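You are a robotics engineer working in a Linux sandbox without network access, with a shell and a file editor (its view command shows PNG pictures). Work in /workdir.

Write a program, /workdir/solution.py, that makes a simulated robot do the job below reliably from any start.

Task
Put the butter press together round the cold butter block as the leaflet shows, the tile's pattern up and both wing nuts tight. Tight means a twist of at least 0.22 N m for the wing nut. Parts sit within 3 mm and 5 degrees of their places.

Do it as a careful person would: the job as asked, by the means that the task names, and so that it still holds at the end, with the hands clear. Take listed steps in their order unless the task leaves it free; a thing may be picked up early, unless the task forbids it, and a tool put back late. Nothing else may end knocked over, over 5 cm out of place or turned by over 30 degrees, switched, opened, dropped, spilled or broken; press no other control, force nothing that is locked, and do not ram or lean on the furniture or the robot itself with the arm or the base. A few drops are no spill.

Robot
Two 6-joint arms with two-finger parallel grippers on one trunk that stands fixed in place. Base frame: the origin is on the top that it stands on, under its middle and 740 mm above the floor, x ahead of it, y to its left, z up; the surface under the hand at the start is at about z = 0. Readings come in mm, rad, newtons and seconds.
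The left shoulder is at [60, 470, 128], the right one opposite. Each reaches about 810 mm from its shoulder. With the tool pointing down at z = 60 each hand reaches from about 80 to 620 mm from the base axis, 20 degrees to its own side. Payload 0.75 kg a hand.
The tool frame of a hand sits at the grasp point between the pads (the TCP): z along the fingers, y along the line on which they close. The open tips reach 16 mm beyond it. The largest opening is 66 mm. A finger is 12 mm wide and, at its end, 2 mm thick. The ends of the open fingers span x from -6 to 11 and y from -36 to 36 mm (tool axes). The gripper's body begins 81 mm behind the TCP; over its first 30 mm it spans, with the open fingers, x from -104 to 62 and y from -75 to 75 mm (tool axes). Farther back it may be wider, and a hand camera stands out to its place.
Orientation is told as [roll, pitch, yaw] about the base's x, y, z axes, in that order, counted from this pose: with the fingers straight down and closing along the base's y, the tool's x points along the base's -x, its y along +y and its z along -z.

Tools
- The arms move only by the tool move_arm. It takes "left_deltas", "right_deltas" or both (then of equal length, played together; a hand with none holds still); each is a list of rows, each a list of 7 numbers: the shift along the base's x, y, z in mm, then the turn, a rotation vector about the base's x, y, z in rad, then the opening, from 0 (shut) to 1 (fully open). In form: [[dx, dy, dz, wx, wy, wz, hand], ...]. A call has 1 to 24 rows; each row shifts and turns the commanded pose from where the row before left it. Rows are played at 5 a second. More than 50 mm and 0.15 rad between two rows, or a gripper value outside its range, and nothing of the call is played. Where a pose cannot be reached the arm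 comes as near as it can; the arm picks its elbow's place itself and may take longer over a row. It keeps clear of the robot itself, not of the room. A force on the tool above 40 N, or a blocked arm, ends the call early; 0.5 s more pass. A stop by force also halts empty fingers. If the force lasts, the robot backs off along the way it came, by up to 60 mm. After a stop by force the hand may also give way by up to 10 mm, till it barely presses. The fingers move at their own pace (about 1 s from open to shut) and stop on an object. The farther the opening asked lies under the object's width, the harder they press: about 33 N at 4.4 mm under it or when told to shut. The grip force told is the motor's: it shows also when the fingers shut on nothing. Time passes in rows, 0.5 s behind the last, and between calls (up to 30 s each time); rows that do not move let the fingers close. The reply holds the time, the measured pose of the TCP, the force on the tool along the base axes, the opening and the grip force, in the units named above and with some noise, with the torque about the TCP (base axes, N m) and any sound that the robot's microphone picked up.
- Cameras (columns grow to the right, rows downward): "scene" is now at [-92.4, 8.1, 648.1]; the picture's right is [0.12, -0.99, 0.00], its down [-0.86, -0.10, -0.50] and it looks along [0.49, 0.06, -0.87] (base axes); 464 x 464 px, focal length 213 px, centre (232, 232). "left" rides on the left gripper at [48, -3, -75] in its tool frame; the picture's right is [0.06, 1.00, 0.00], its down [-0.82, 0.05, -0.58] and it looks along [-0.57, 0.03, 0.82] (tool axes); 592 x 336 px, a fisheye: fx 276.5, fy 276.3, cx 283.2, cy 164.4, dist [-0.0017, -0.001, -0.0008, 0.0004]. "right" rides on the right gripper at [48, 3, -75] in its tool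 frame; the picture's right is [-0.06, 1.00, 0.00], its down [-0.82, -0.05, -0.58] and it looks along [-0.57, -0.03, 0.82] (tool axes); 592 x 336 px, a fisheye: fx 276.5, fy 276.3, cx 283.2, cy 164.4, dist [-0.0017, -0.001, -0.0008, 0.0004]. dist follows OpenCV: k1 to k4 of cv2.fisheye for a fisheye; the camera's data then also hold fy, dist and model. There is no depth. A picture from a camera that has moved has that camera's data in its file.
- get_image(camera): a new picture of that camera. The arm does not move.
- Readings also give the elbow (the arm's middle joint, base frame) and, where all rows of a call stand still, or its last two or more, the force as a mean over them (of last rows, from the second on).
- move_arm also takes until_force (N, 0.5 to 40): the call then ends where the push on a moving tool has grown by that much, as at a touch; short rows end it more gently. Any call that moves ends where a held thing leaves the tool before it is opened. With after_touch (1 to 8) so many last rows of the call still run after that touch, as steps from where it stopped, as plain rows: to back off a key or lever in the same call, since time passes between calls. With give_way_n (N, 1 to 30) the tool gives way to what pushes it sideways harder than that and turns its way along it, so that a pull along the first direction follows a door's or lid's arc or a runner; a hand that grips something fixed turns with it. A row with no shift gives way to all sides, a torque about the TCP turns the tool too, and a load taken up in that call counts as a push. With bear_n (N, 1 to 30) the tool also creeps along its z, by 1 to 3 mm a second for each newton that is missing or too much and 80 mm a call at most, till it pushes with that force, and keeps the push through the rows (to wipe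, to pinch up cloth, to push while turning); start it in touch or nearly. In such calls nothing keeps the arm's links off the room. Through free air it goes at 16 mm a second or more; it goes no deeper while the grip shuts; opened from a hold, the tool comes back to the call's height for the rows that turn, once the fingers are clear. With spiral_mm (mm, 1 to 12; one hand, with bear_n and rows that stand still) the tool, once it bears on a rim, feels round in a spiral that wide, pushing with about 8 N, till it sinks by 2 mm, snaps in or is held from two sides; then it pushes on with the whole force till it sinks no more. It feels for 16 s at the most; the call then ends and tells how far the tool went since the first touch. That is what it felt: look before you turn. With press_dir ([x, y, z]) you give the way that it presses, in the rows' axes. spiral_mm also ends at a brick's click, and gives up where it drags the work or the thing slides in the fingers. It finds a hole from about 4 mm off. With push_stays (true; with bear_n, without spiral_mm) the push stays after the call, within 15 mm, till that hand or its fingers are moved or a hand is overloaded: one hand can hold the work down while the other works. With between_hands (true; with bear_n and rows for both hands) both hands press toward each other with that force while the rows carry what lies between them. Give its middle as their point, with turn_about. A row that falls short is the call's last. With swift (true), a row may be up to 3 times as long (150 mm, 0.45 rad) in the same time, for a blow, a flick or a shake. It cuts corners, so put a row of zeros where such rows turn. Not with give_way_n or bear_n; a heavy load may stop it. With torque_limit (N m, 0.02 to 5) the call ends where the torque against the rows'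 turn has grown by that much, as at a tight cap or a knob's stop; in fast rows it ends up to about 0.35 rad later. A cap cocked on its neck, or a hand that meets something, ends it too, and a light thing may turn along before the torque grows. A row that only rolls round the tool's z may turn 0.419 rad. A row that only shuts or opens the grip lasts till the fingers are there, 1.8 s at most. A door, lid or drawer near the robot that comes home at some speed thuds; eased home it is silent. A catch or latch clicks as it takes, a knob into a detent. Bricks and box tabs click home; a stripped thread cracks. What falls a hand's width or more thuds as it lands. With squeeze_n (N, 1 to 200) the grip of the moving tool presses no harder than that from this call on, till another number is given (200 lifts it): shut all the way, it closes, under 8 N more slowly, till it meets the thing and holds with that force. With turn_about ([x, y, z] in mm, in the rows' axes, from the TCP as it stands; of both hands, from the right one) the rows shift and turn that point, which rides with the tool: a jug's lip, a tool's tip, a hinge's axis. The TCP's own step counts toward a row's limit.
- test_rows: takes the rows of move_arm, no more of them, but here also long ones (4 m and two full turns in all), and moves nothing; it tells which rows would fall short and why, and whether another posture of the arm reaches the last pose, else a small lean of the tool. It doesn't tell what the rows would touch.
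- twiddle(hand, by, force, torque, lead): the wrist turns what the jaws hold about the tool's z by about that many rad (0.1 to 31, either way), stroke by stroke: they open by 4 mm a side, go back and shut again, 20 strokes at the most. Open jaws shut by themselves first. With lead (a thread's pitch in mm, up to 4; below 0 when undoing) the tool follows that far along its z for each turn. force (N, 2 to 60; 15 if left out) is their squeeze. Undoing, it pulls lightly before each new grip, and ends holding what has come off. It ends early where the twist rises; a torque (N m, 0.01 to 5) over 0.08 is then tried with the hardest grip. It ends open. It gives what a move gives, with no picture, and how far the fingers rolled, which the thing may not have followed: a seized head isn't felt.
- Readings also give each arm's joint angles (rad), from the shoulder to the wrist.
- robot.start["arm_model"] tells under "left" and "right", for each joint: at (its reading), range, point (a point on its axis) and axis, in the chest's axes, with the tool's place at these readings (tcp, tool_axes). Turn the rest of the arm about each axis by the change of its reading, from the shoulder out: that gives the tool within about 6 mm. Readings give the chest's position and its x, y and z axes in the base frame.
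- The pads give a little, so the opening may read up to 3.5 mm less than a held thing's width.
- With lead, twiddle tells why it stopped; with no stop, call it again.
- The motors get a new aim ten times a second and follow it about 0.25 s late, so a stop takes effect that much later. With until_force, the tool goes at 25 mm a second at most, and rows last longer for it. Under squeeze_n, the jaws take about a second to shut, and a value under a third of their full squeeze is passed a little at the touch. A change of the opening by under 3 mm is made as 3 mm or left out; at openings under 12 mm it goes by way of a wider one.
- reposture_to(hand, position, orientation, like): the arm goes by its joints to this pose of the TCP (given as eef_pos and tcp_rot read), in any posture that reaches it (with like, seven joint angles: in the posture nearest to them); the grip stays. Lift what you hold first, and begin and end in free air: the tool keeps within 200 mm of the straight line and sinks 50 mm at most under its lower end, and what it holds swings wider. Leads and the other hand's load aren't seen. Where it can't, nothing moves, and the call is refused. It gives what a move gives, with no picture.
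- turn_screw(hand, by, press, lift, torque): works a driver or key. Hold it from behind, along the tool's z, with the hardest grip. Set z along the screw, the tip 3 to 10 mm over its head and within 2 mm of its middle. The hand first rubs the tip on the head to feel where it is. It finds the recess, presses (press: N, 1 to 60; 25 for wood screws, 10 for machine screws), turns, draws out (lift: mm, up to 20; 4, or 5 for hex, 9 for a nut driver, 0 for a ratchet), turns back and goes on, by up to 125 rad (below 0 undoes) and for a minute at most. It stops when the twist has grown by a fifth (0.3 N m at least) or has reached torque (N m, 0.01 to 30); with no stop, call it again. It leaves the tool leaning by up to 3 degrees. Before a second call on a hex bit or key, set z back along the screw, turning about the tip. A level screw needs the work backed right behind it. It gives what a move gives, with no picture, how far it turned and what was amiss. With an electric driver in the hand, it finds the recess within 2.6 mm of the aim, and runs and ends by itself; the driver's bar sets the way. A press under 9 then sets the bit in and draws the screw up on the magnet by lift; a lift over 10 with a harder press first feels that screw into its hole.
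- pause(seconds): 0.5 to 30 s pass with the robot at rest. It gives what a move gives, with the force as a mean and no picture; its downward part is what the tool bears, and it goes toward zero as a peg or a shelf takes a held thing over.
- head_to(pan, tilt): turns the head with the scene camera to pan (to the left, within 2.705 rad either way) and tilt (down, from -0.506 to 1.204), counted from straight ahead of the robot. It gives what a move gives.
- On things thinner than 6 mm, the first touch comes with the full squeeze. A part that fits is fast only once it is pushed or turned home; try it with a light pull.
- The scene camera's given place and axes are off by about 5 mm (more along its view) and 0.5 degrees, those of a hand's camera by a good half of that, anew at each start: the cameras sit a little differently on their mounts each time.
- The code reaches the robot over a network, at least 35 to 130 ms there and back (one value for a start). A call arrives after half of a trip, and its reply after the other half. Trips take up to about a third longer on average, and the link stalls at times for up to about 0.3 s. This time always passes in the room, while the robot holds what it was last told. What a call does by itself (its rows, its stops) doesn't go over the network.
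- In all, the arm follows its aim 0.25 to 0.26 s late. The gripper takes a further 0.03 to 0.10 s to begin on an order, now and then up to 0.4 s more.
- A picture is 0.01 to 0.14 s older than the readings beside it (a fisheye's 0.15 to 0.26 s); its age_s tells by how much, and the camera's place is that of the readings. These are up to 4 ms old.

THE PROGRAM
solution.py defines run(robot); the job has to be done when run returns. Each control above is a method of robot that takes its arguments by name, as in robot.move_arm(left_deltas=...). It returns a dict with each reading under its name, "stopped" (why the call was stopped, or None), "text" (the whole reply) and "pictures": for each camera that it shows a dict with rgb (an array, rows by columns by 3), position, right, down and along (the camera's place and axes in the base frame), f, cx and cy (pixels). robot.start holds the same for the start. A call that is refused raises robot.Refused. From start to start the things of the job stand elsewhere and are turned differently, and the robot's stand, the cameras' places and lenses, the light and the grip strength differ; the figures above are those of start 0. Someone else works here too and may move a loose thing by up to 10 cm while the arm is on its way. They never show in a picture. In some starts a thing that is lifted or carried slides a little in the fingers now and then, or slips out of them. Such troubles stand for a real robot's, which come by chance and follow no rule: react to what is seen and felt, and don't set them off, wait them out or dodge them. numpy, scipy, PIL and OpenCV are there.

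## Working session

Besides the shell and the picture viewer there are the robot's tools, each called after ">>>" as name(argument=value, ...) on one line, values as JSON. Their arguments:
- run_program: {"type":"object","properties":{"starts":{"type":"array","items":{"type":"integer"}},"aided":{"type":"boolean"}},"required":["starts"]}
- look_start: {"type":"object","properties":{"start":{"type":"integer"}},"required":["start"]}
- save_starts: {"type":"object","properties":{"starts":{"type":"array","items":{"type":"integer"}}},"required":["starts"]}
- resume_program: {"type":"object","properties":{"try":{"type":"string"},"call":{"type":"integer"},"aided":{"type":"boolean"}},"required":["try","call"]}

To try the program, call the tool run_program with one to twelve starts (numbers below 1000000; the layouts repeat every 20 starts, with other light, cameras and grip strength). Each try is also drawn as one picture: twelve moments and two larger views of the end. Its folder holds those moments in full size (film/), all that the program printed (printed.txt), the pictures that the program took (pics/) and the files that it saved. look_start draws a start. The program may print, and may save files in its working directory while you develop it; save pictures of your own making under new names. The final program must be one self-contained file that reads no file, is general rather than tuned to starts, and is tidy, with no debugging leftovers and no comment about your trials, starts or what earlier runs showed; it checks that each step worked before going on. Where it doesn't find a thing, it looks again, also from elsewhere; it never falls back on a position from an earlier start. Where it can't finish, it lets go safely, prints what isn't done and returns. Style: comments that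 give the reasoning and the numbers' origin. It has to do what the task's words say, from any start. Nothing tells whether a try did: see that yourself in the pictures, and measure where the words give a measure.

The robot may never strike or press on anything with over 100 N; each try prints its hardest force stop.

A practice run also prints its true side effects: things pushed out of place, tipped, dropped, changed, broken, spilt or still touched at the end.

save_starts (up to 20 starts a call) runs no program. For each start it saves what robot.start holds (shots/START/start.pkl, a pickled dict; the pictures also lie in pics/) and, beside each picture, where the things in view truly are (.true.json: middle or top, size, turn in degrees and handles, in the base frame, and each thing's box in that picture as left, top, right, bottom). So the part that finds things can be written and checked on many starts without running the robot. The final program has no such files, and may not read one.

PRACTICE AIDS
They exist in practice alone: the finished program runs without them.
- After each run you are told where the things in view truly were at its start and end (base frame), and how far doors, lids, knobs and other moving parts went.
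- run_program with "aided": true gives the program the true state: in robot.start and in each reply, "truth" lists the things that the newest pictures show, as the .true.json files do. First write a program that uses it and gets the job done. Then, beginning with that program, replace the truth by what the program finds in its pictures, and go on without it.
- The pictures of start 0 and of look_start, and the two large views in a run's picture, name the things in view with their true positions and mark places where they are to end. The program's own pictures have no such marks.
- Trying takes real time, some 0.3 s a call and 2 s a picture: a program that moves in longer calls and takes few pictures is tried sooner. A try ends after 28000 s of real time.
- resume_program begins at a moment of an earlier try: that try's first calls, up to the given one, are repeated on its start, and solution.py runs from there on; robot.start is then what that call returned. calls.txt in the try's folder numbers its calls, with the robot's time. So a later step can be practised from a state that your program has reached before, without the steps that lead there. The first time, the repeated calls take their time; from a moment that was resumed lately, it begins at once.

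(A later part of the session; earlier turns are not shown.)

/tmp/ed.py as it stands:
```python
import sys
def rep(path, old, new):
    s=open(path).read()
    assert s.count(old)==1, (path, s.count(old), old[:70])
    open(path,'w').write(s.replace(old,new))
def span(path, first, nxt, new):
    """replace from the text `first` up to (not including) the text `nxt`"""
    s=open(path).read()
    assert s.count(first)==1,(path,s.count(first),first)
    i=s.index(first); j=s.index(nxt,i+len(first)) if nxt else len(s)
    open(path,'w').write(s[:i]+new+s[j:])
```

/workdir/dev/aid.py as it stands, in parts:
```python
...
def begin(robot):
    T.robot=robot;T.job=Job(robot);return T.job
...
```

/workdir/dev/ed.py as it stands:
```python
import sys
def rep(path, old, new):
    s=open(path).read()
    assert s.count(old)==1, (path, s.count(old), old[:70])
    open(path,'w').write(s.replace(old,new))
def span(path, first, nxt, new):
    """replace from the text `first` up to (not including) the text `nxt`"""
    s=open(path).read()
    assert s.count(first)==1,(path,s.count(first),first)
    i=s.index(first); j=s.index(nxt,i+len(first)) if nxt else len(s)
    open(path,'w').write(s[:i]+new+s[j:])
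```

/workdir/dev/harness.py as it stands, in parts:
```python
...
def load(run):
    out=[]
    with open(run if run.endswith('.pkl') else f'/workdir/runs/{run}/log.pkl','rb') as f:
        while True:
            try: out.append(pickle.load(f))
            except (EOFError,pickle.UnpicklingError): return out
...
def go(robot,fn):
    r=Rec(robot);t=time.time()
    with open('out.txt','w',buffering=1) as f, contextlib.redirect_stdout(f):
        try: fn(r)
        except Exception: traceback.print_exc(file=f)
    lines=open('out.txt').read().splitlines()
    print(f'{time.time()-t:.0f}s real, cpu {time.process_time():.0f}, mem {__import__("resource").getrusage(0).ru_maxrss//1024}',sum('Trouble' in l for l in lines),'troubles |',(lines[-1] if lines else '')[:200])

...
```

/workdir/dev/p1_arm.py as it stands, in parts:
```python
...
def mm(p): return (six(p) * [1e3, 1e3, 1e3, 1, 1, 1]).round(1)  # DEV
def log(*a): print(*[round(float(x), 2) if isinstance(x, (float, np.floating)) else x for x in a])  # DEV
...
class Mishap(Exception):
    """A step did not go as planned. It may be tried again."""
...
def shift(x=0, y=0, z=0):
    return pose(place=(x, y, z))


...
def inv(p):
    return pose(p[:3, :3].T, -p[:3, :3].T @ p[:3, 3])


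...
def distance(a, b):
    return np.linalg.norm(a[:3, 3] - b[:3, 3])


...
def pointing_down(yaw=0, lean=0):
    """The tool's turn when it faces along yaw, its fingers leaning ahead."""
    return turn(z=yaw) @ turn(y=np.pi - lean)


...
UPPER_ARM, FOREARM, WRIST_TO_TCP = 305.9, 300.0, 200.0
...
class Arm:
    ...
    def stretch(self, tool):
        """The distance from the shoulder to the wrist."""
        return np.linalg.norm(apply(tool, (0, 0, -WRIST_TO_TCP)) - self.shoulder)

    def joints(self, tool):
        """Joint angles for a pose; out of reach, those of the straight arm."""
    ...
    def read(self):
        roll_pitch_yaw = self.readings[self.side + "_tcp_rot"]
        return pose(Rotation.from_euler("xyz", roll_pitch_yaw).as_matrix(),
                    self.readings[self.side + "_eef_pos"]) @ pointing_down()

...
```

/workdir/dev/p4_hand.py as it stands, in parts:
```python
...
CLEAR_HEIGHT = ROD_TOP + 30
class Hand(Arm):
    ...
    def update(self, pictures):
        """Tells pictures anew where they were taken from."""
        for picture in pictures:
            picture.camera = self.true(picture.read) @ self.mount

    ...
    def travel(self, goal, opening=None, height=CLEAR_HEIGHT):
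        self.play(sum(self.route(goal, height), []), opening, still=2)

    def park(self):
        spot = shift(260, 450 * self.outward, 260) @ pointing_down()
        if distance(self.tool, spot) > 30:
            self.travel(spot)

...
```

```bash
cd /workdir/dev; cat p1_arm.py
```

```text
from collections import namedtuple
from copy import copy
from dataclasses import dataclass
from functools import lru_cache
from itertools import product

import cv2
import numpy as np
from scipy.optimize import least_squares
from scipy.spatial import ConvexHull, KDTree
from scipy.spatial.transform import Rotation
np.set_printoptions(precision=2, suppress=True, linewidth=170)  # DEV
def mm(p): return (six(p) * [1e3, 1e3, 1e3, 1, 1, 1]).round(1)  # DEV
def log(*a): print(*[round(float(x), 2) if isinstance(x, (float, np.floating)) else x for x in a])  # DEV
class DEV: draw = save = truth = butter = staticmethod(lambda *a: None)  # DEV


class Mishap(Exception):
    """A step did not go as planned. It may be tried again."""


class Slip(Mishap):
    """The robot has felt something leave its fingers."""


# ---------------------------------------------------------------------------
# Poses: 4 x 4 matrices, in mm and rad
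# ---------------------------------------------------------------------------


def pose(rotation=np.eye(3), place=(0, 0, 0)):
    result = np.eye(4)
    result[:3, :3], result[:3, 3] = rotation, place
    return result


def shift(x=0, y=0, z=0):
    return pose(place=(x, y, z))


def turn(x=0, y=0, z=0):
    """The turn by a rotation vector."""
    return pose(cv2.Rodrigues(np.array([x, y, z], float))[0])


def nudge(step):
    """The pose for six numbers: a rotation vector and a shift."""
    return shift(*step[3:]) @ turn(*step[:3])


def six(p):
    """The inverse of nudge."""
    return np.r_[Rotation.from_matrix(p[:3, :3]).as_rotvec(), p[:3, 3]]


def inv(p):
    return pose(p[:3, :3].T, -p[:3, :3].T @ p[:3, 3])


def apply(p, points):
    return np.asarray(points, float) @ p[:3, :3].T + p[:3, 3]


def heading(p):
    return np.arctan2(p[1, 0], p[0, 0])


def flat(p):
    """A pose, set level on the table."""
    return shift(*p[:2, 3]) @ turn(z=heading(p))


def slope(p):
    """The angle between a pose's z and the vertical."""
    return np.arccos(np.clip(p[2, 2], -1, 1))


def distance(a, b):
    return np.linalg.norm(a[:3, 3] - b[:3, 3])


def between(a, b, share):
    step = six(inv(a) @ b)
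    return a @ nudge(share * step)


def ring(count, span=2 * np.pi):
    """Turns about z, spread evenly."""
    return [turn(z=span * i / count) for i in range(count)]


def pointing_down(yaw=0, lean=0):
    """The tool's turn when it faces along yaw, its fingers leaning ahead."""
    return turn(z=yaw) @ turn(y=np.pi - lean)


# ---------------------------------------------------------------------------
# The arms
# ---------------------------------------------------------------------------

# Link lengths and joint ranges as in robot.start["arm_model"]. Here the
# shoulder and elbow angles count from the upright and the straight arm.
UPPER_ARM, FOREARM, WRIST_TO_TCP = 305.9, 300.0, 200.0
JOINT_LOW = np.array([-3.0, -1.55, 0.22, -2.0, 0.25, -2.98])
JOINT_HIGH = np.array([3.0, 1.38, 2.85, 2.0, 2.12, 2.98])
FULL_OPENING = 66.0
# A joint stays where it is while its command is within about 0.01 rad (the
# shoulder) or 0.006 rad (the others). These steps cross that band both ways.
TAKE_UP = np.array([0.020, 0.030, 0.016, 0.020, 0.020, 0.025])


class Arm:
    """One arm. Poses given to it and by it are true ones, as far as its joint
    offsets are known; `aim` is the command, in the robot's own terms."""

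    def __init__(self, robot, side, readings):
        self.robot, self.side, self.readings = robot, side, readings
        model = robot.start["arm_model"][side]
        self.shoulder = np.add(model["point"][1], robot.start["chest position"])
        self.offsets = np.zeros(6)
        self.aim = self.sent = self.read()
        self.opening = FULL_OPENING

    def forward(self, q):
        upper = turn(z=q[0]) @ turn(y=q[1])
        fore = upper @ turn(y=q[2])
        tool = fore @ turn(z=q[3]) @ turn(y=q[4]) @ turn(z=q[5])
        tool[:3, 3] = (self.shoulder + UPPER_ARM * upper[:3, 2]
                       + FOREARM * fore[:3, 2] + WRIST_TO_TCP * tool[:3, 2])
        return tool

    def stretch(self, tool):
        """The distance from the shoulder to the wrist."""
        return np.linalg.norm(apply(tool, (0, 0, -WRIST_TO_TCP)) - self.shoulder)

    def joints(self, tool):
        """Joint angles for a pose; out of reach, those of the straight arm."""
        x, y, z = apply(tool, (0, 0, -WRIST_TO_TCP)) - self.shoulder
        cosine = (x * x + y * y + z * z - UPPER_ARM ** 2 - FOREARM ** 2) / (2 * UPPER_ARM * FOREARM)
        elbow = np.arccos(np.clip(cosine, -1, 1))
        swing = np.arctan2(y, x)
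        lift = np.arctan2(np.hypot(x, y), z) - np.arctan2(
            FOREARM * np.sin(elbow), UPPER_ARM + FOREARM * np.cos(elbow))
        wrist = (turn(z=swing) @ turn(y=lift + elbow))[:3, :3].T @ tool[:3, :3]
        return np.array([swing, lift, elbow, np.arctan2(wrist[1, 2], wrist[0, 2]),
                         np.arccos(np.clip(wrist[2, 2], -1, 1)), np.arctan2(wrist[2, 1], -wrist[2, 0])])

    def reaches(self, tool):
        q = self.joints(tool) - self.offsets
        return bool(np.all(q > JOINT_LOW) and np.all(q < JOINT_HIGH))

    def read(self):
        roll_pitch_yaw = self.readings[self.side + "_tcp_rot"]
        return pose(Rotation.from_euler("xyz", roll_pitch_yaw).as_matrix(),
                    self.readings[self.side + "_eef_pos"]) @ pointing_down()

    def true(self, read):
        return self.forward(self.joints(read) + self.offsets)

    def command(self, tool):
        return self.forward(self.joints(tool) - self.offsets)

    @property
    def tool(self):
        return self.true(self.read())

    @property
    def wrist(self):
        return self.joints(self.tool)[5]

    @property
    def width(self):
        return self.readings[self.side + "_gripper_width"]

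    @property
    def force(self):
        return np.array(self.readings[self.side + "_wrist_force"])

    @property
    def twist(self):
        """The torque against a clockwise turn, seen from above."""
        return self.readings[self.side + "_torque"][2]

    def send(self, steps, opening, **options):
        """Plays rows of six numbers. Tells whether a torque limit ended them;
        any other stop is a mishap."""
        if opening is not None:
            self.opening = float(np.clip(opening, 0, FULL_OPENING))
        for first in range(0, len(steps), 24):
            rows = [[*map(float, step), self.opening / FULL_OPENING] for step in steps[first:first + 24]]
            try:
                self.readings.update(self.robot.move_arm(**{self.side + "_deltas": rows}, **options))
            except self.robot.Refused as refusal:
                self.readings["stopped"] = str(refusal)
            for row in rows:
                self.sent = turn(*row[3:6]) @ self.sent
            stopped = self.readings["stopped"] or ""
            if stopped or "out of reach" in self.readings["text"]:
                # Either way the robot's command is no longer the one sent.
                short, self.aim, self.sent = distance(self.aim, self.read()), self.read(), self.read()
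                log("  !", self.robot.n, stopped[:90], short)
                if "torque grew" in stopped:
                    return True
                if stopped or short > 25:
                    raise (Slip if "left the tool" in stopped else Mishap)(stopped or "a place is out of reach")
                break
        return False

    def play(self, aims, opening=None, still=0, pace=40.0, **options):
        """Runs through commanded poses, at most `pace` mm a row, and then
        stands still for some rows."""
        steps = []
        for aim in aims:
            spin = six(aim @ inv(self.aim))[:3]
            count = int(max(distance(aim, self.aim) / pace, np.linalg.norm(spin) / 0.14)) + 1
            steps += [np.r_[aim[:3, 3] - self.aim[:3, 3], spin] / count] * count
            self.aim = aim
        return self.send(steps + [np.zeros(6)] * still, opening, **options)

    def roll(self, angle, pace, opening=None, sink=0.0, still=0, **options):
        """Turns the last joint alone, at most `pace` rad a row."""
        count = int(abs(angle) / pace) + 1
        self.aim = shift(z=-sink) @ self.aim @ turn(z=angle)
        steps = [np.r_[0, 0, -sink, angle * self.sent[:3, 2]] / count] * count
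        return self.send(steps + [np.zeros(6)] * still, opening, **options)

    def swing(self, start, goal):
        """Poses from one to another with all joints moving evenly, which
        stays within reach and within the joints' ranges."""
        a, b = self.joints(start), self.joints(goal)
        count = int(np.max(np.abs(b - a) / [0.06, 0.06, 0.08, 0.12, 0.12, 0.12])) + 1
        return [self.forward(a + (b - a) * (i + 1) / count) for i in range(count)]
```

```bash
cd /workdir/dev; cat p4_hand.py; cat lg.py; cat harness.py | head -90
```

```text
from p3_parts import *  # DEV

# ---------------------------------------------------------------------------
# A hand: its camera, its calibration and its moves
# ---------------------------------------------------------------------------

# How far the joints' true angles may lie from their readings (one sigma).
OFFSET_DOUBT = np.array([0.015, 0.012, 0.012, 0.06, 0.03, 0.05])
VERBOSE = False  # DEV
ANY_POSE = np.array([0.1, 0.1, 0.1, 9, 9, 9])
TURN_ROUND = np.array([0, 0.022, 0.008, 0, 0.008, 0])
CLEAR_HEIGHT = ROD_TOP + 30


class Hand(Arm):
    def __init__(self, robot, side, readings):
        super().__init__(robot, side, readings)
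        data = robot.start["pictures"][side]
        left, _, right = np.linalg.svd(np.transpose([data["right"], data["down"], data["along"]]))
        self.mount = inv(self.read()) @ pose(left @ right, data["position"])
        # The kind of part that it holds, and that part's pose in the tool's axes.
        self.held, self.grip = None, np.eye(4)
        # The fingers' opening when they took it.
        self.span = 0.0
        # Where this hand sees the base. The two hands differ by some mm.
        self.base = None
        self.outward = np.sign(self.shoulder[1])

    def snap(self):
        picture = Picture(self.robot.get_image(camera=self.side)["pictures"][self.side], self.tool @ self.mount)
        picture.hand, picture.read, picture.width = self, self.read(), self.width
        return picture

    def look(self):
        picture = self.snap()
        mask_fingers(picture, self.tool, picture.width)
        return picture

    def hold(self, grip):
        """Notes how the load sits. The pads centre it and square it up, so
        only its shifts along them and its turn between them are taken."""
        about = shift(*(self.grip @ shift(*self.held.shape.middle))[:3, 3])
        _, pitch, _, x, _, z = six(inv(about) @ grip @ inv(self.grip) @ about)
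        self.grip = about @ nudge([0, pitch, 0, x, 0, z]) @ inv(about) @ self.grip

    def has_lost(self):
        return bool(self.held) and self.width < 0.6 * self.span

    def update(self, pictures):
        """Tells pictures anew where they were taken from."""
        for picture in pictures:
            picture.camera = self.true(picture.read) @ self.mount

    def find_mount(self, pictures):
        """Finds where the camera sits from the open fingers in its pictures.
        In the mean of several, only the fingers stay sharp."""
        mean = Picture(dict(pictures[0].data, rgb=np.mean([p.rgb for p in pictures], 0, np.float32)), self.mount)
        found = search([mean], finger_edges(pictures[0].width), np.eye(4), [0.005] * 3 + [3] * 3)
        if found.score > 0.6:
            self.mount = inv(found.place) @ self.mount
        self.update(pictures)
        for picture in pictures:
            mask_fingers(picture, self.true(picture.read), picture.width)

    def gap(self, point):
        """How far a point is from the shoulder, seen from above."""
        return np.linalg.norm(point[:2] - self.shoulder[:2])

    def strain(self, tool):
        """How awkward a pose is for the arm."""
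        q = self.joints(tool)
        return 100 * (not self.reaches(tool)) + max(self.stretch(tool) - 560, 0) / 10 + 0.3 * q[5] ** 2 + q[3] ** 2

    @property
    def foot(self):
        """What leads the way down, in the tool's axes."""
        return self.grip @ shift(z=self.held.foot) if self.held else shift(z=17)

    def within_reach(self, aim):
        """A commanded pose, leaned about its foot as far as the arm needs."""
        foot = shift(*(aim @ self.foot)[:3, 3])
        out = aim[:2, 3] - self.shoulder[:2]
        axis = np.array([out[1], -out[0], 0]) / np.linalg.norm(out)
        for lean in np.arange(0, 1.0, 0.01):
            leaned = foot @ turn(*lean * axis) @ inv(foot) @ aim
            if self.stretch(leaned) < 594 and self.joints(leaned)[4] < JOINT_HIGH[4]:
                return leaned
        return aim

    def play(self, aims, *arguments, **options):
        aims = [self.within_reach(aim) for aim in aims]
        try:
            return super().play(aims, *arguments, **options)
        except Slip:
            # It also stops so for a part that is set down or let go.
            if self.held:
                raise
            return super().play(aims[-1:], *arguments, **options)

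    def line(self, start, goal, pitch=30):
        count = int(distance(start, goal) / pitch) + 1
        return [self.within_reach(between(start, goal, (i + 1) / count)) for i in range(count)]

    def raised(self, aim, height):
        """A commanded pose, lifted till fingers and load are above a height."""
        load = [apply(self.grip, self.held.shape.points)] if self.held else []
        lowest = apply(self.true(aim), np.vstack([BODY_CORNERS, TIP_CORNERS, *load]))[:, 2].min()
        return shift(z=max(height - lowest, 0)) @ aim

    def route(self, goal, height):
        """The commanded poses up to a height, across, and down to a pose. The
        way down is slow, so that a force stop would come in time."""
        start, goal = self.aim, self.command(goal)
        up, down = self.line(start, self.raised(start, height)), self.line(goal, self.raised(goal, height), 18)
        return up, self.swing(up[-1], down[-1]), down[-2::-1] + [self.within_reach(goal)]

    def travel(self, goal, opening=None, height=CLEAR_HEIGHT):
        self.play(sum(self.route(goal, height), []), opening, still=2)

    def park(self):
        spot = shift(260, 450 * self.outward, 260) @ pointing_down()
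        if distance(self.tool, spot) > 30:
            self.travel(spot)

    def settle(self, goal, opening=None, rise=10.0, within=0.3, tries=4):
        """Comes to a pose precisely. Friction holds each joint short of its
        command, so every try backs off and lets all joints arrive from the
        side that they keep on the way down; what is missing is added. Arrivals
        scatter by about 0.5 mm, so a small miss is only half believed."""
        goal = self.within_reach(self.command(goal))
        q = self.joints(goal)
        way = np.where(self.joints(shift(z=-10) @ goal) - q < -0.001, -1, 1)
        back = shift(z=rise) @ self.forward(q - way * TAKE_UP)
        for _ in range(tries):
            self.play([back, back] + [between(back, goal, share) for share in (0.55, 0.85, 1)], opening, still=2)
            miss = six(inv(goal @ self.foot) @ self.read() @ self.foot)
            size = np.linalg.norm(miss * [30, 30, 60, 1, 1, 0.3])
            self.aim = between(goal, self.read(), 1 if size > 2 else 0.5)
            if VERBOSE: print("   settle", (miss * [1e3, 1e3, 1e3, 1, 1, 1]).round(2))  # DEV
            if size < within:
                break

    def slide(self, step, opening=None, pace=10.0, still=2, **options):
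        """Shifts the command by a step in the robot's axes."""
        self.play(self.line(self.aim, shift(*step) @ self.aim), opening, still, pace, **options)

    def rise(self, height, pace=8.0):
        """Lifts the tool straight up after a way down. The joints that turn
        round first cross their friction together, else the tool veers by 5 mm."""
        goal, q = self.tool[2, 3] + height, self.joints(self.aim)
        way = np.sign(np.round(self.joints(shift(z=10) @ self.aim) - q, 3))
        start = self.forward(q + way * TURN_ROUND)
        self.play([start] + self.line(start, shift(z=height) @ start), pace=pace, still=0)
        if self.tool[2, 3] < goal - 3:
            self.slide((0, 0, goal - self.tool[2, 3]), pace=pace, still=0)


# One look at a thing: the hand, its joint readings, the thing's middle in the
# tool's axes, and the weights that make a miss there a number of sigmas.
Sighting = namedtuple("Sighting", "hand joints local weight")


def sighting(picture, shape, found):
    # Beyond a fit's own doubt, the arm's play moves the camera by this much.
    doubt = np.linalg.inv(found.told + 1e-3 * np.eye(6)) + np.diag(np.square([0.002] * 3 + [0.4] * 3))
    return Sighting(picture.hand, picture.hand.joints(picture.read),
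                    picture.hand.mount @ inv(picture.camera) @ found.place @ shift(*shape.middle),
                    np.linalg.cholesky(np.linalg.inv(doubt)).T)


def calibrate(hands, things):
    """Finds the joint offsets under which things that lie on the table are
    seen level, at its height, and in one place from every side. Each thing
    comes as its shape and its sightings. Returns their poses."""
    count = 6 * len(hands)
    start = np.r_[np.ravel([hand.offsets for hand in hands]), np.zeros(4 * len(things))]
    scale = np.r_[np.tile(OFFSET_DOUBT, len(hands)), [10, 10, 1, 0.03] * len(things)]

    def seen(view, x):
        return view.hand.forward(view.joints + x[:count].reshape(-1, 6)[hands.index(view.hand)]) @ view.local

    first = [flat(seen(views[0], start) @ shift(*-shape.middle)) for shape, views in things]

    def places(x):
        return [shift(*step[:3]) @ place @ turn(z=step[3]) for place, step in zip(first, x[count:].reshape(-1, 4))]

    def misses(x):
        result = [(x / scale)[:count], x[count + 2::4]]
        for (shape, views), place in zip(things, places(x)):
            result += [view.weight @ six(inv(seen(view, x)) @ place @ shift(*shape.middle)) for view in views]
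        return np.concatenate(result)

    x = least_squares(misses, start, x_scale=scale, loss="soft_l1", f_scale=2, max_nfev=30).x
    for hand, offsets in zip(hands, x[:count].reshape(-1, 6)):
        hand.offsets = offsets
    return places(x)
"""python3 dev/lg.py run first last [side]: the calls of a run"""
import sys; sys.path.insert(0,'/workdir/dev')
from harness import *
np.set_printoptions(precision=1,suppress=True,linewidth=200)
L=load(sys.argv[1])
for i in range(int(sys.argv[2]),min(int(sys.argv[3])+1,len(L))):
    n,kw,o=L[i]
    if isinstance(o,tuple): print(i,n,o);continue
    s='left' if 'left_deltas' in kw or kw.get('hand')=='left' or kw.get('camera')=='left' else 'right'
    if len(sys.argv)>4 and sys.argv[4] in('left','right'): s=sys.argv[4]
    rows=kw.get(s+'_deltas',[])
    print(i,n[:4],s[0],len(rows),{k:v for k,v in kw.items() if 'deltas' not in k and k!='camera'},'t',o.get('t'),o.get(s+'_eef_pos'),'w',o.get(s+'_gripper_width'),'g',o.get(s+'_grip_force'),'F',o.get(s+'_wrist_force'),o['stopped'] or '',o.get('sound',''))
    if 'text' in sys.argv: print('   ',o['text'][:600])
"""records every call, so that a try can be replayed and examined offline"""
import pickle, sys, io, contextlib, traceback, time, cv2, numpy as np
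def pack(o):
    if not isinstance(o,dict) or not o.get('pictures'): return o
    o=dict(o);o['pictures']={c:dict(p,rgb=cv2.imencode('.png',p['rgb'],[cv2.IMWRITE_PNG_COMPRESSION,1])[1]) for c,p in o['pictures'].items()};return o
def unpack(o):
    if not isinstance(o,dict) or not o.get('pictures'): return o
    o=dict(o);o['pictures']={c:dict(p,rgb=cv2.imdecode(p['rgb'],1)) for c,p in o['pictures'].items()};return o
def note(s,o):
    new=o.get('truth') or []
    if new and o.get('pictures'): s.truths=new+[t for t in s.truths if not any(n['name']==t['name'] and (np.linalg.norm(np.subtract(n['centre'],t['centre']))<25 or 'base' in t['name']) for n in new)][:40]
class Rec:
    def __init__(s,robot):
        s._r=robot;s.spent={};s.start=robot.start;s.Refused=robot.Refused;s._f=open('log.pkl','wb');s.n=0;s.last=robot.start;s.truths=[];note(s,robot.start);s._w(('start',{},pack(robot.start)))
    def _w(s,x): pickle.dump(x,s._f);s._f.flush()
    def __getattr__(s,name):
        def call(**kw):
            s.n+=1
            t=time.time()
            try: o=getattr(s._r,name)(**kw);s.spent[name]=s.spent.get(name,0)+time.time()-t
            except s.Refused as e: s._w((name,kw,('refused',str(e))));raise
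            s._w((name,kw,pack(o)));s.last=o;note(s,o);return o
        return call
def load(run):
    out=[]
    with open(run if run.endswith('.pkl') else f'/workdir/runs/{run}/log.pkl','rb') as f:
        while True:
            try: out.append(pickle.load(f))
            except (EOFError,pickle.UnpicklingError): return out
class End(BaseException): pass
class Replay:
    class Refused(Exception): pass
    def __init__(s,run,upto=10**9): s.log=load(run);s.start=unpack(s.log[0][2]);s.n=0;s.upto=upto;s.last=s.start;s.truths=[];note(s,s.start)
    def __getattr__(s,name):
        def call(**kw):
            s.n+=1
            if s.n>=len(s.log) or s.n>s.upto or s.log[s.n][0]!=name: raise End(f'{s.n} {name}')
            o=s.log[s.n][2]
            if isinstance(o,tuple): raise s.Refused(o[1])
            s.last=o;note(s,o);return unpack(o)
        return call
def go(robot,fn):
    r=Rec(robot);t=time.time()
    with open('out.txt','w',buffering=1) as f, contextlib.redirect_stdout(f):
        try: fn(r)
        except Exception: traceback.print_exc(file=f)
    lines=open('out.txt').read().splitlines()
    print(f'{time.time()-t:.0f}s real, cpu {time.process_time():.0f}, mem {__import__("resource").getrusage(0).ru_maxrss//1024}',sum('Trouble' in l for l in lines),'troubles |',(lines[-1] if lines else '')[:200])

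def save(name,robot,obj,kinds):
    class P(pickle.Pickler):
        def persistent_id(s,o):
            if isinstance(o,(Rec,Replay)): return 'robot'
            for i,k in enumerate(kinds):
                if o is k: return str(i)
    with open(f'cp_{name}.pkl','wb') as f: P(f).dump(obj)
    with open('cp.txt','a') as f: print(name,robot.n,file=f)
def restore(run,name,robot,kinds):
    class U(pickle.Unpickler):
        def persistent_load(s,i): return robot if i=='robot' else kinds[int(i)]
    return U(open(f'/workdir/runs/{run}/cp_{name}.pkl','rb')).load()
```

View /workdir/runs/048_start175/film.png

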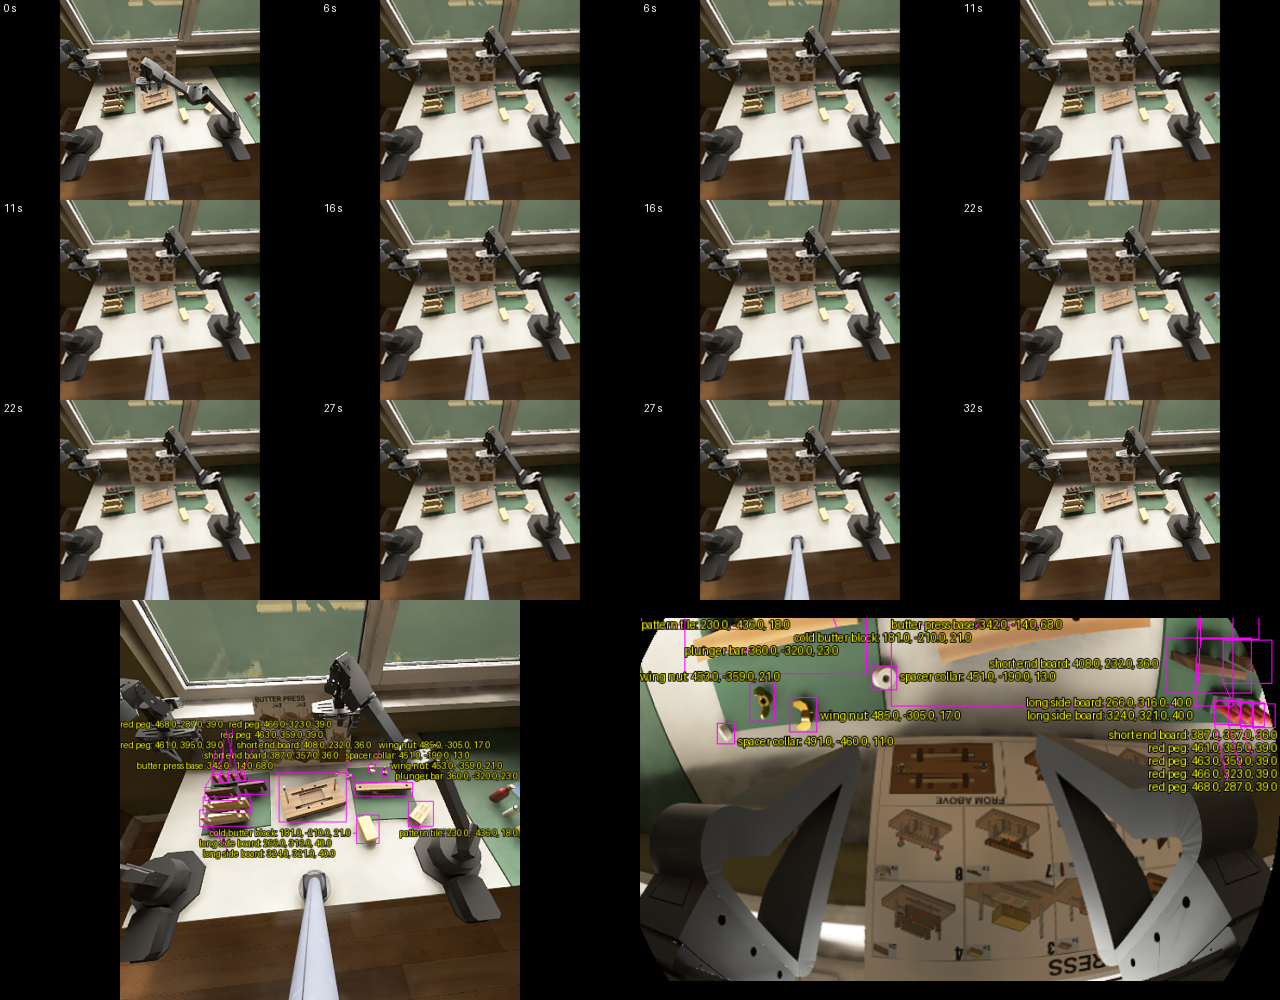

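```bash
cd /workdir/dev; python3 lg.py 048_start175 0 5 right text | cut -c1-900; python3 - <<'E'
from harness import *
L=load('048_start175')
for i in (0,1,4):
    o=L[i][2]
    print({k:v for k,v in o.items() if k.startswith('right') })
print(np.round(L[1][1]['right_deltas'],2))
print(L[0][2]['arm_model']['right']['range'])
E
```

```text
0 star r 0 {} t 0.0 [288.4, 9.3, 203.3] w 66.0 g 0.0 F [0.1, 0.0, -1.7]  
    t: 0.0
left_eef_pos: [378.9, 365.0, 251.5]
left_tcp_rot: [0.007, 0.017, -0.002]
left_wrist_force: [0.9, -0.9, 0.0]
left_torque: [-0.05, 0.0, -0.03]
left_gripper_width: 66.0
left_grip_force: 0.1
left_joint angles: [0.319, -0.063, 0.0, 1.569, -0.002, 1.658, 0.316]
left_elbow: [98.0, 457.0, 431.1]
right_eef_pos: [288.4, 9.3, 203.3]
right_tcp_rot: [-0.04, 0.021, 0.009]
right_wrist_force: [0.1, 0.0, -1.7]
right_torque: [-0.05, 0.05, -0.03]
right_gripper_width: 66.0
right_grip_force: 0.0
right_joint angles: [1.126, 0.902, 0.0, 0.199, 0.003, 2.086, 1.117]
right_elbow: [177.1, -223.9, 267.0]
chest pos
1 move r 24 {} t 6.0 [416.3, -109.9, 273.2] w 66.0 g 0.1 F [-3.6, -4.1, -4.8] stopped in row 24 (right hand): the arm was blocked; the commanded pose is now the measured one 
    t: 6.0
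left_eef_pos: [378.9, 364.7, 251.6]
left_tcp_rot: [0.005, 0.019, -0.002]
left_wrist_force: [-1.7, -0.4, -0.5]
left_mean force: [-0.74, -0.14, -0.11]
left_torque: [0.04, -0.05, 0.0]
left_gripper_width: 66.0
left_grip_force: 0.1
left_joint angles: [0.319, -0.063, 0.0, 1.567, 0.002, 1.658, 0.316]
left_elbow: [98.0, 457.0, 431.1]
right_eef_pos: [416.3, -109.9, 273.2]
right_tcp_rot: [0.045, -0.031, -0.002]
right_wrist_force: [-3.6, -4.1, -4.8]
right_mean force: [-3.09, -3.08, -6.14]
right_torque: [-0.06, 0.05, 0.0]
right_gripper_width: 66.0
right_grip_force: 0.1
right_joint angles: [0.787, 0
2 move r 4 {} t 7.4 [416.3, -109.9, 273.1] w 66.0 g 0.0 F [-4.0, -3.5, -4.7]  
    t: 7.4
left_eef_pos: [378.9, 364.7, 251.6]
left_tcp_rot: [0.005, 0.019, -0.002]
left_wrist_force: [-0.8, -1.2, -0.4]
left_mean force: [-0.64, 0.09, -0.67]
left_torque: [0.03, -0.02, 0.05]
left_gripper_width: 66.0
left_grip_force: 0.1
left_joint angles: [0.319, -0.063, 0.0, 1.567, 0.002, 1.658, 0.316]
left_elbow: [98.0, 457.0, 431.1]
right_eef_pos: [416.3, -109.9, 273.1]
right_tcp_rot: [0.044, -0.031, -0.002]
right_wrist_force: [-4.0, -3.5, -4.7]
right_mean force: [-3.63, -3.75, -5.23]
right_torque: [0.0, 0.07, -0.01]
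right_gripper_width: 66.0
right_grip_force: 0.0
right_joint angles: [0.787, 0
3 move r 0 {} t 8.8 [416.3, -109.9, 273.1] w 66.0 g 0.1 F [-3.7, -3.8, -4.6]  
    t: 8.8
left_eef_pos: [378.9, 364.7, 251.7]
left_tcp_rot: [0.005, 0.019, -0.002]
left_wrist_force: [-1.5, 0.4, 0.0]
left_mean force: [-0.83, 0.11, -0.74]
left_torque: [0.03, -0.06, 0.03]
left_gripper_width: 66.0
left_grip_force: 0.1
left_joint angles: [0.319, -0.063, 0.0, 1.567, 0.002, 1.658, 0.316]
left_elbow: [98.0, 457.0, 431.1]
right_eef_pos: [416.3, -109.9, 273.1]
right_tcp_rot: [0.044, -0.031, -0.002]
right_wrist_force: [-3.7, -3.8, -4.6]
right_mean force: [-3.53, -3.18, -4.98]
right_torque: [-0.02, 0.06, -0.03]
right_gripper_width: 66.0
right_grip_force: 0.1
right_joint angles: [0.787, 0
4 move r 22 {} t 9.8 [416.3, -109.9, 273.1] w 66.0 g 0.1 F [-2.4, -2.6, -3.4]  
    t: 9.8
left_eef_pos: [378.9, 364.7, 251.7]
left_tcp_rot: [0.005, 0.019, -0.002]
left_wrist_force: [-1.5, 0.5, -0.7]
left_torque: [0.06, -0.04, 0.02]
left_gripper_width: 66.0
left_grip_force: 0.1
left_joint angles: [0.319, -0.063, 0.0, 1.567, 0.002, 1.658, 0.316]
left_elbow: [98.0, 457.0, 431.1]
right_eef_pos: [416.3, -109.9, 273.1]
right_tcp_rot: [0.044, -0.031, -0.002]
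right_wrist_force: [-2.4, -2.6, -3.4]
right_torque: [0.0, 0.07, -0.02]
right_gripper_width: 66.0
right_grip_force: 0.1
right_joint angles: [0.787, 0.848, 0.0, 0.031, 0.012, 2.208, 0.794]
right_elbow: [246.9, -283.1, 282.1]
righ
5 move r 4 {} t 11.2 [416.3, -110.0, 273.1] w 66.0 g 0.1 F [-4.0, -3.0, -4.3]  
    t: 11.2
left_eef_pos: [379.0, 364.7, 251.7]
left_tcp_rot: [0.005, 0.019, -0.002]
left_wrist_force: [-0.9, -0.6, 0.1]
left_mean force: [-0.67, -0.03, -0.7]
left_torque: [0.04, -0.03, 0.02]
left_gripper_width: 66.0
left_grip_force: 0.1
left_joint angles: [0.319, -0.063, 0.0, 1.567, 0.002, 1.658, 0.316]
left_elbow: [98.0, 457.0, 431.1]
right_eef_pos: [416.3, -110.0, 273.1]
right_tcp_rot: [0.044, -0.031, -0.002]
right_wrist_force: [-4.0, -3.0, -4.3]
right_mean force: [-3.04, -2.99, -4.38]
right_torque: [-0.05, 0.05, 0.0]
right_gripper_width: 66.0
right_grip_force: 0.1
right_joint angles: [0.787, 0
{'right_eef_pos': [288.4, 9.3, 203.3], 'right_tcp_rot': [-0.04, 0.021, 0.009], 'right_wrist_force': [0.1, 0.0, -1.7], 'right_torque': [-0.05, 0.05, -0.03], 'right_gripper_width': 66.0, 'right_grip_force': 0.0, 'right_joint angles': [1.126, 0.902, 0.0, 0.199, 0.003, 2.086, 1.117], 'right_elbow': [177.1, -223.9, 267.0]}
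{'right_eef_pos': [416.3, -109.9, 273.2], 'right_tcp_rot': [0.045, -0.031, -0.002], 'right_wrist_force': [-3.6, -4.1, -4.8], 'right_mean force': [-3.09, -3.08, -6.14], 'right_torque': [-0.06, 0.05, 0.0], 'right_gripper_width': 66.0, 'right_grip_force': 0.1, 'right_joint angles': [0.787, 0.85, 0.0, 0.03, 0.012, 2.21, 0.794], 'right_elbow': [247.0, -283.2, 281.0], "right joints allow a turn about the tool's z of": [0.0, 0.0]}
{'right_eef_pos': [416.3, -109.9, 273.1], 'right_tcp_rot': [0.044, -0.031, -0.002], 'right_wrist_force': [-2.4, -2.6, -3.4], 'right_torque': [0.0, 0.07, -0.02], 'right_gripper_width': 66.0, 'right_grip_force': 0.1, 'right_joint angles': [0.787, 0.848, 0.0, 0.031, 0.012, 2.208, 0.794], 'right_elbow': [246.9, -283.1, 282.1], 'right hand out of reach, approached as far as the arm can': 'row 1 (row 1: joint 3, 5 at its end (1 is at the shoulder); short by 1.0 mm and 0.052 rad)', "right joints allow a turn about the tool's z of": [0.0, 0.0]}
[[-5.100e-01 -1.070e+00  1.000e-02  6.000e-02 -3.000e-02  0.000e+00
   1.000e+00]
 [ 1.860e+01 -2.273e+01  1.186e+01 -0.000e+00 -0.000e+00 -0.000e+00
   1.000e+00]
 [ 1.645e+01 -2.405e+01  1.110e+01 -0.000e+00 -0.000e+00 -0.000e+00
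   1.000e+00]
 [ 1.422e+01 -2.515e+01  1.030e+01 -0.000e+00 -0.000e+00 -0.000e+00
   1.000e+00]
 [ 1.192e+01 -2.601e+01  9.460e+00 -0.000e+00 -0.000e+00 -0.000e+00
   1.000e+00]
 [ 9.570e+00 -2.665e+01  8.570e+00 -0.000e+00 -0.000e+00 -0.000e+00
   1.000e+00]
 [ 7.200e+00 -2.705e+01  7.650e+00 -0.000e+00  0.000e+00 -0.000e+00
   1.000e+00]
 [ 4.840e+00 -2.721e+01  6.700e+00 -0.000e+00  0.000e+00 -0.000e+00
   1.000e+00]
 [ 2.510e+00 -2.715e+01  5.710e+00 -0.000e+00  0.000e+00 -0.000e+00
   1.000e+00]
 [ 2.200e-01 -2.686e+01  4.690e+00 -0.000e+00  0.000e+00 -0.000e+00
   1.000e+00]
 [-1.980e+00 -2.635e+01  3.660e+00 -0.000e+00  0.000e+00 -0.000e+00
   1.000e+00]
 [-4.090e+00 -2.565e+01  2.600e+00 -0.000e+00  0.000e+00 -0.000e+00
   1.000e+00]
 [-6.080e+00 -2.475e+01  1.520e+00 -0.000e+00  0.000e+00 -0.000e+00
   1.000e+00]
 [-7.940e+00 -2.368e+01  4.400e-01 -0.000e+00  0.000e+00 -0.000e+00
   1.000e+00]
 [-9.640e+00 -2.245e+01 -6.600e-01 -0.000e+00  0.000e+00 -0.000e+00
   1.000e+00]
 [-1.118e+01 -2.108e+01 -1.760e+00 -0.000e+00  0.000e+00 -0.000e+00
   1.000e+00]
 [-1.255e+01 -1.959e+01 -2.860e+00 -0.000e+00  0.000e+00 -0.000e+00
   1.000e+00]
 [-1.372e+01 -1.800e+01 -3.950e+00 -0.000e+00  0.000e+00 -0.000e+00
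   1.000e+00]
 [-1.470e+01 -1.634e+01 -5.040e+00 -0.000e+00  0.000e+00 -0.000e+00
   1.000e+00]
 [-1.548e+01 -1.462e+01 -6.120e+00 -0.000e+00  0.000e+00 -0.000e+00
   1.000e+00]
 [-1.605e+01 -1.288e+01 -7.190e+00 -0.000e+00  0.000e+00 -0.000e+00
   1.000e+00]
 [ 0.000e+00  0.000e+00  0.000e+00  0.000e+00 -0.000e+00 -0.000e+00
   1.000e+00]
 [ 0.000e+00  0.000e+00  0.000e+00  0.000e+00  0.000e+00  0.000e+00
   1.000e+00]
 [ 0.000e+00  0.000e+00  0.000e+00  0.000e+00  0.000e+00  0.000e+00
   1.000e+00]]
[[-3.05433, 3.05433], [-1.81514, 1.22173], [0.0, 0.0], [0.03491, 3.10669], [-3.05433, 3.05433], [-1.8326, 2.19911], [-3.05433, 3.05433]]
```

```bash
cd /workdir/dev; python3 - <<'E'
from harness import *
import glob,pickle
seen={}
for f in sorted(glob.glob('/workdir/runs/0[34]*_start*/log.pkl')):
    n=int(f.split('start')[1].split('/')[0])
    if n in seen: continue
    try: o=pickle.load(open(f,'rb'))[2]
    except Exception as e: continue
    if o['t']>1: continue
    seen[n]=o
for n in sorted(seen,key=lambda n:(n%20,n)):
    o=seen[n]
    print(n%20,n,o['right_eef_pos'],o['right_tcp_rot'],'|',o['left_eef_pos'],o['left_tcp_rot'])
E
```

```text
0 40 [286.2, -12.7, 219.0] [-0.023, 0.012, 0.011] | [378.0, 465.6, 299.3] [0.002, 0.019, 0.0]
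0 80 [394.4, -469.7, 201.8] [0.0, 0.021, -0.002] | [370.7, 347.5, 247.8] [0.007, 0.018, -0.002]
0 100 [286.5, 5.4, 218.9] [-0.021, 0.01, 0.011] | [357.6, 346.3, 257.3] [0.007, 0.018, -0.002]
0 120 [394.5, -469.7, 202.0] [0.0, 0.021, -0.002] | [341.4, 355.2, 306.7] [0.007, 0.017, -0.002]
0 140 [394.4, -469.7, 202.0] [0.0, 0.021, -0.002] | [348.7, 450.3, 272.1] [0.002, 0.018, 0.0]
0 160 [286.5, -8.5, 219.0] [-0.021, 0.012, 0.01] | [305.4, 286.9, 315.9] [0.012, 0.012, 0.0]
0 200 [286.3, -13.8, 218.7] [-0.021, 0.012, 0.012] | [377.1, 394.6, 288.5] [0.005, 0.019, 0.001]
1 41 [394.9, -470.4, 202.2] [0.002, 0.019, 0.001] | [327.3, 411.1, 259.3] [0.005, 0.018, -0.002]
1 61 [287.5, -6.0, 217.9] [-0.019, 0.012, 0.007] | [301.2, 348.6, 271.0] [0.009, 0.014, -0.003]
1 81 [394.8, -470.2, 202.1] [0.002, 0.019, 0.002] | [291.4, 348.1, 349.3] [0.009, 0.014, -0.001]
1 101 [395.0, -470.1, 202.3] [0.002, 0.019, 0.002] | [317.5, 469.2, 273.0] [0.001, 0.017, -0.003]
1 141 [394.9, -470.2, 202.3] [0.002, 0.019, 0.002] | [359.4, 479.8, 276.1] [0.002, 0.017, 0.002]
1 201 [394.6, -470.3, 202.5] [0.002, 0.019, 0.002] | [275.4, 355.2, 351.1] [0.007, 0.012, 0.0]
2 42 [394.6, -469.5, 201.9] [-0.002, 0.019, 0.007] | [347.9, 453.1, 243.0] [0.0, 0.019, 0.0]
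2 62 [394.6, -469.4, 201.9] [-0.002, 0.019, 0.007] | [252.6, 382.2, 303.9] [0.007, 0.014, -0.002]
2 82 [394.4, -469.4, 202.0] [-0.002, 0.019, 0.007] | [277.4, 395.2, 280.6] [0.005, 0.017, 0.0]
2 122 [287.3, 1.1, 218.9] [-0.019, 0.011, 0.012] | [296.9, 399.5, 281.9] [0.004, 0.018, 0.0]
2 142 [394.7, -469.4, 202.1] [-0.002, 0.019, 0.007] | [370.6, 425.2, 301.7] [0.002, 0.019, 0.002]
2 162 [394.8, -469.3, 202.0] [-0.002, 0.019, 0.007] | [313.5, 398.3, 272.5] [0.006, 0.019, 0.0]
3 43 [394.6, -469.3, 202.2] [-0.004, 0.019, 0.007] | [382.9, 403.9, 270.6] [0.004, 0.017, 0.0]
3 63 [394.7, -469.2, 202.2] [-0.003, 0.019, 0.007] | [281.0, 427.4, 265.5] [0.002, 0.016, 0.0]
3 83 [394.6, -469.3, 202.3] [-0.003, 0.019, 0.007] | [278.3, 313.0, 344.4] [0.009, 0.014, -0.002]
3 103 [394.7, -469.3, 202.1] [-0.003, 0.019, 0.007] | [314.6, 483.1, 274.1] [-0.002, 0.018, 0.0]
3 123 [394.5, -469.1, 202.1] [-0.003, 0.019, 0.007] | [329.3, 420.7, 256.3] [0.002, 0.017, 0.0]
3 143 [287.9, 4.4, 213.5] [-0.026, 0.014, 0.01] | [311.2, 485.8, 272.4] [0.0, 0.016, 0.0]
3 163 [394.5, -469.1, 201.9] [-0.003, 0.019, 0.007] | [334.5, 359.5, 246.0] [0.007, 0.016, -0.002]
4 64 [394.9, -469.9, 202.2] [-0.002, 0.019, 0.007] | [310.0, 351.5, 322.4] [0.007, 0.016, 0.0]
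4 124 [394.8, -469.6, 201.9] [-0.002, 0.019, 0.007] | [256.2, 331.6, 346.0] [0.009, 0.012, 0.002]
4 144 [287.3, 3.6, 222.1] [-0.009, 0.005, 0.01] | [287.7, 388.8, 301.5] [0.005, 0.016, 0.002]
4 164 [394.8, -469.8, 202.0] [-0.002, 0.02, 0.007] | [300.2, 368.6, 244.1] [0.005, 0.016, -0.002]
5 45 [394.7, -470.6, 202.3] [0.002, 0.019, -0.009] | [287.4, 304.9, 325.6] [0.012, 0.016, 0.0]
5 65 [394.7, -470.8, 202.3] [0.002, 0.019, -0.008] | [306.1, 333.6, 345.7] [0.009, 0.016, 0.0]
5 105 [394.9, -470.6, 202.2] [0.002, 0.019, -0.007] | [309.4, 471.7, 303.1] [-0.001, 0.019, -0.003]
5 145 [394.9, -470.7, 202.5] [0.002, 0.019, -0.007] | [281.2, 418.8, 325.8] [0.003, 0.017, -0.002]
6 66 [348.8, -40.5, 218.9] [-0.019, 0.014, 0.01] | [297.0, 295.4, 296.8] [0.012, 0.014, 0.0]
6 126 [350.6, -30.9, 217.2] [-0.019, 0.014, 0.012] | [388.1, 301.5, 252.6] [0.01, 0.019, 0.0]
6 146 [350.6, -30.9, 217.4] [-0.019, 0.012, 0.011] | [280.0, 217.7, 309.2] [0.016, 0.012, 0.0]
7 47 [394.7, -469.8, 202.0] [-0.004, 0.019, 0.007] | [302.1, 351.5, 327.2] [0.009, 0.016, 0.0]
7 67 [394.7, -469.7, 202.0] [-0.004, 0.019, 0.007] | [347.5, 429.7, 333.9] [0.003, 0.015, 0.0]
7 107 [394.6, -469.7, 201.9] [-0.003, 0.019, 0.007] | [346.0, 405.3, 259.9] [0.005, 0.018, 0.0]
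7 147 [394.7, -469.7, 202.1] [-0.004, 0.019, 0.009] | [337.3, 469.7, 270.8] [0.002, 0.017, -0.007]
8 48 [394.5, -470.0, 202.1] [-0.002, 0.021, 0.0] | [284.0, 417.2, 272.5] [0.005, 0.014, -0.002]
8 68 [394.8, -469.8, 201.6] [-0.001, 0.021, 0.0] | [309.3, 357.1, 327.0] [0.007, 0.016, -0.002]
8 108 [287.7, -0.4, 218.4] [-0.022, 0.012, 0.007] | [291.4, 300.9, 350.3] [0.009, 0.014, 0.0]
8 148 [394.8, -469.9, 201.9] [-0.001, 0.021, 0.0] | [312.0, 350.0, 336.0] [0.007, 0.016, 0.0]
9 49 [287.1, -5.3, 218.5] [-0.022, 0.012, 0.009] | [380.6, 361.5, 284.2] [0.007, 0.019, -0.002]
9 69 [394.4, -469.0, 201.8] [-0.002, 0.021, 0.0] | [326.6, 326.7, 256.7] [0.009, 0.016, -0.002]
9 109 [394.6, -468.9, 202.0] [-0.002, 0.021, 0.0] | [271.7, 227.8, 325.9] [0.016, 0.012, -0.003]
9 149 [287.2, -4.4, 218.6] [-0.023, 0.012, 0.009] | [341.2, 393.0, 261.6] [0.005, 0.018, 0.0]
9 169 [287.6, 1.1, 218.4] [-0.019, 0.011, 0.008] | [371.7, 384.6, 245.7] [0.007, 0.019, 0.0]
10 50 [348.2, -49.9, 218.9] [-0.019, 0.015, 0.007] | [268.9, 231.3, 311.9] [0.015, 0.013, -0.002]
10 70 [284.7, -40.9, 251.8] [-0.019, 0.012, 0.007] | [408.3, 309.9, 220.8] [0.01, 0.019, -0.001]
10 110 [390.9, -618.9, 207.6] [0.009, 0.026, -0.005] | [380.1, 389.4, 252.9] [0.005, 0.018, 0.0]
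10 150 [391.2, -618.7, 208.2] [0.009, 0.026, -0.003] | [308.3, 284.2, 339.1] [0.012, 0.014, 0.0]
11 71 [286.9, -12.3, 218.6] [-0.021, 0.01, 0.009] | [301.2, 325.1, 246.0] [0.009, 0.016, 0.0]
11 131 [349.1, -39.3, 218.8] [-0.021, 0.014, 0.009] | [374.5, 417.9, 271.9] [0.002, 0.019, 0.0]
11 151 [287.1, -6.7, 218.8] [-0.021, 0.011, 0.009] | [306.7, 284.9, 257.4] [0.009, 0.016, -0.002]
11 171 [286.4, -16.7, 218.9] [-0.021, 0.01, 0.01] | [324.4, 365.6, 306.6] [0.005, 0.018, 0.002]
12 52 [282.5, -48.0, 219.1] [-0.019, 0.012, 0.01] | [275.1, 223.9, 310.3] [0.014, 0.012, -0.001]
12 72 [349.9, -31.9, 219.0] [-0.019, 0.014, 0.011] | [323.7, 265.8, 286.8] [0.012, 0.015, -0.002]
12 132 [284.8, -33.2, 243.8] [-0.019, 0.012, 0.01] | [394.2, 300.1, 255.8] [0.007, 0.018, 0.0]
13 53 [344.1, -69.8, 219.3] [-0.019, 0.014, 0.011] | [284.9, 210.9, 282.6] [0.014, 0.012, -0.002]
13 73 [375.7, -649.5, 209.4] [0.012, 0.024, -0.003] | [301.2, 186.4, 301.5] [0.014, 0.014, -0.002]
13 133 [375.5, -649.2, 209.4] [0.012, 0.023, -0.003] | [295.7, 194.7, 258.7] [0.012, 0.012, -0.002]
14 74 [395.0, -469.6, 202.1] [0.0, 0.018, 0.007] | [373.6, 465.6, 299.7] [0.002, 0.017, 0.0]
14 114 [394.9, -469.6, 202.5] [0.0, 0.017, 0.007] | [294.0, 343.2, 315.3] [0.009, 0.015, -0.001]
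15 75 [287.1, -5.4, 218.0] [-0.021, 0.012, 0.009] | [397.6, 384.1, 282.4] [0.007, 0.017, -0.002]
15 135 [350.1, -29.6, 217.6] [-0.018, 0.014, 0.01] | [286.0, 306.3, 339.3] [0.012, 0.014, 0.0]
15 175 [288.4, 9.3, 203.3] [-0.04, 0.021, 0.009] | [378.9, 365.0, 251.5] [0.007, 0.017, -0.002]
16 116 [287.3, -13.3, 219.0] [-0.019, 0.011, 0.011] | [267.2, 233.4, 331.6] [0.012, 0.011, -0.002]
16 176 [348.8, -44.8, 219.0] [-0.019, 0.012, 0.009] | [307.2, 285.1, 312.8] [0.01, 0.014, 0.0]
17 117 [350.4, -30.9, 220.5] [-0.016, 0.01, 0.009] | [320.9, 363.7, 317.6] [0.007, 0.016, -0.002]
18 58 [287.0, 2.7, 218.8] [-0.019, 0.011, 0.012] | [317.0, 413.1, 318.5] [0.005, 0.016, 0.0]
18 78 [394.7, -470.3, 201.9] [-0.002, 0.019, -0.003] | [301.3, 419.4, 284.4] [0.005, 0.018, -0.002]
18 118 [394.6, -470.4, 201.9] [-0.002, 0.02, -0.004] | [343.2, 476.9, 304.5] [0.004, 0.017, 0.002]
18 178 [394.7, -470.2, 202.0] [-0.002, 0.019, -0.003] | [377.5, 467.2, 253.7] [0.004, 0.019, 0.0]
19 79 [394.5, -469.4, 201.6] [-0.002, 0.021, 0.0] | [288.9, 303.5, 341.2] [0.011, 0.014, -0.002]
19 119 [394.4, -469.3, 201.9] [-0.002, 0.021, 0.0] | [291.4, 337.4, 342.4] [0.007, 0.014, -0.002]
19 179 [394.6, -468.9, 201.7] [-0.002, 0.021, -0.001] | [329.9, 454.8, 299.0] [0.003, 0.017, 0.0]
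```

```bash
cd /workdir/dev; python3 - <<'E'
from ed import *
rep('p1_arm.py','''    def swing(self, start, goal):
''','''    def fold(self):
        """Draws in an arm that is within 10 mm of being straight. Rows may
        find no way to bend it from there, so it goes by its joints."""
        start = self.read()
        if self.stretch(start) > UPPER_ARM + FOREARM - 10:
            goal = shift(*0.15 * (self.shoulder - start[:3, 3])[:2], 30) @ start
            angles = Rotation.from_matrix((goal @ inv(pointing_down()))[:3, :3]).as_euler("xyz")
            try:
                self.readings.update(self.robot.reposture_to(
                    hand=self.side, position=goal[:3, 3].tolist(), orientation=angles.tolist(),
                    like=self.readings[self.side + "_joint angles"]))
            except self.robot.Refused as refusal:
                raise Mishap(str(refusal))
            self.aim = self.sent = self.read() if self.readings["stopped"] else goal
            log(" fold", mm(inv(goal) @ self.read()), self.readings[self.side + "_joint angles"], self.readings["stopped"])

    def swing(self, start, goal):
''')
rep('p4_hand.py','''    def travel(self, goal, opening=None, height=CLEAR_HEIGHT):
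''','''    def travel(self, goal, opening=None, height=CLEAR_HEIGHT):
''')
rep('p4_hand.py','''        if distance(self.tool, spot) > 30:
            self.travel(spot)
''','''        if distance(self.tool, spot) > 30:
            self.fold()
            self.travel(spot)
''')
E
cat > /workdir/solution.py <<'E'
import sys; sys.path.insert(0,'/workdir/dev')
from aid import *
def main(robot):
    job=begin(robot)
    for hand in job.hands: hand.park();print(hand.side,mm(hand.tool)[3:],hand.readings[hand.side+'_joint angles'])
def run(robot): harness.go(robot,main)
E
```

```text
(no output)
```

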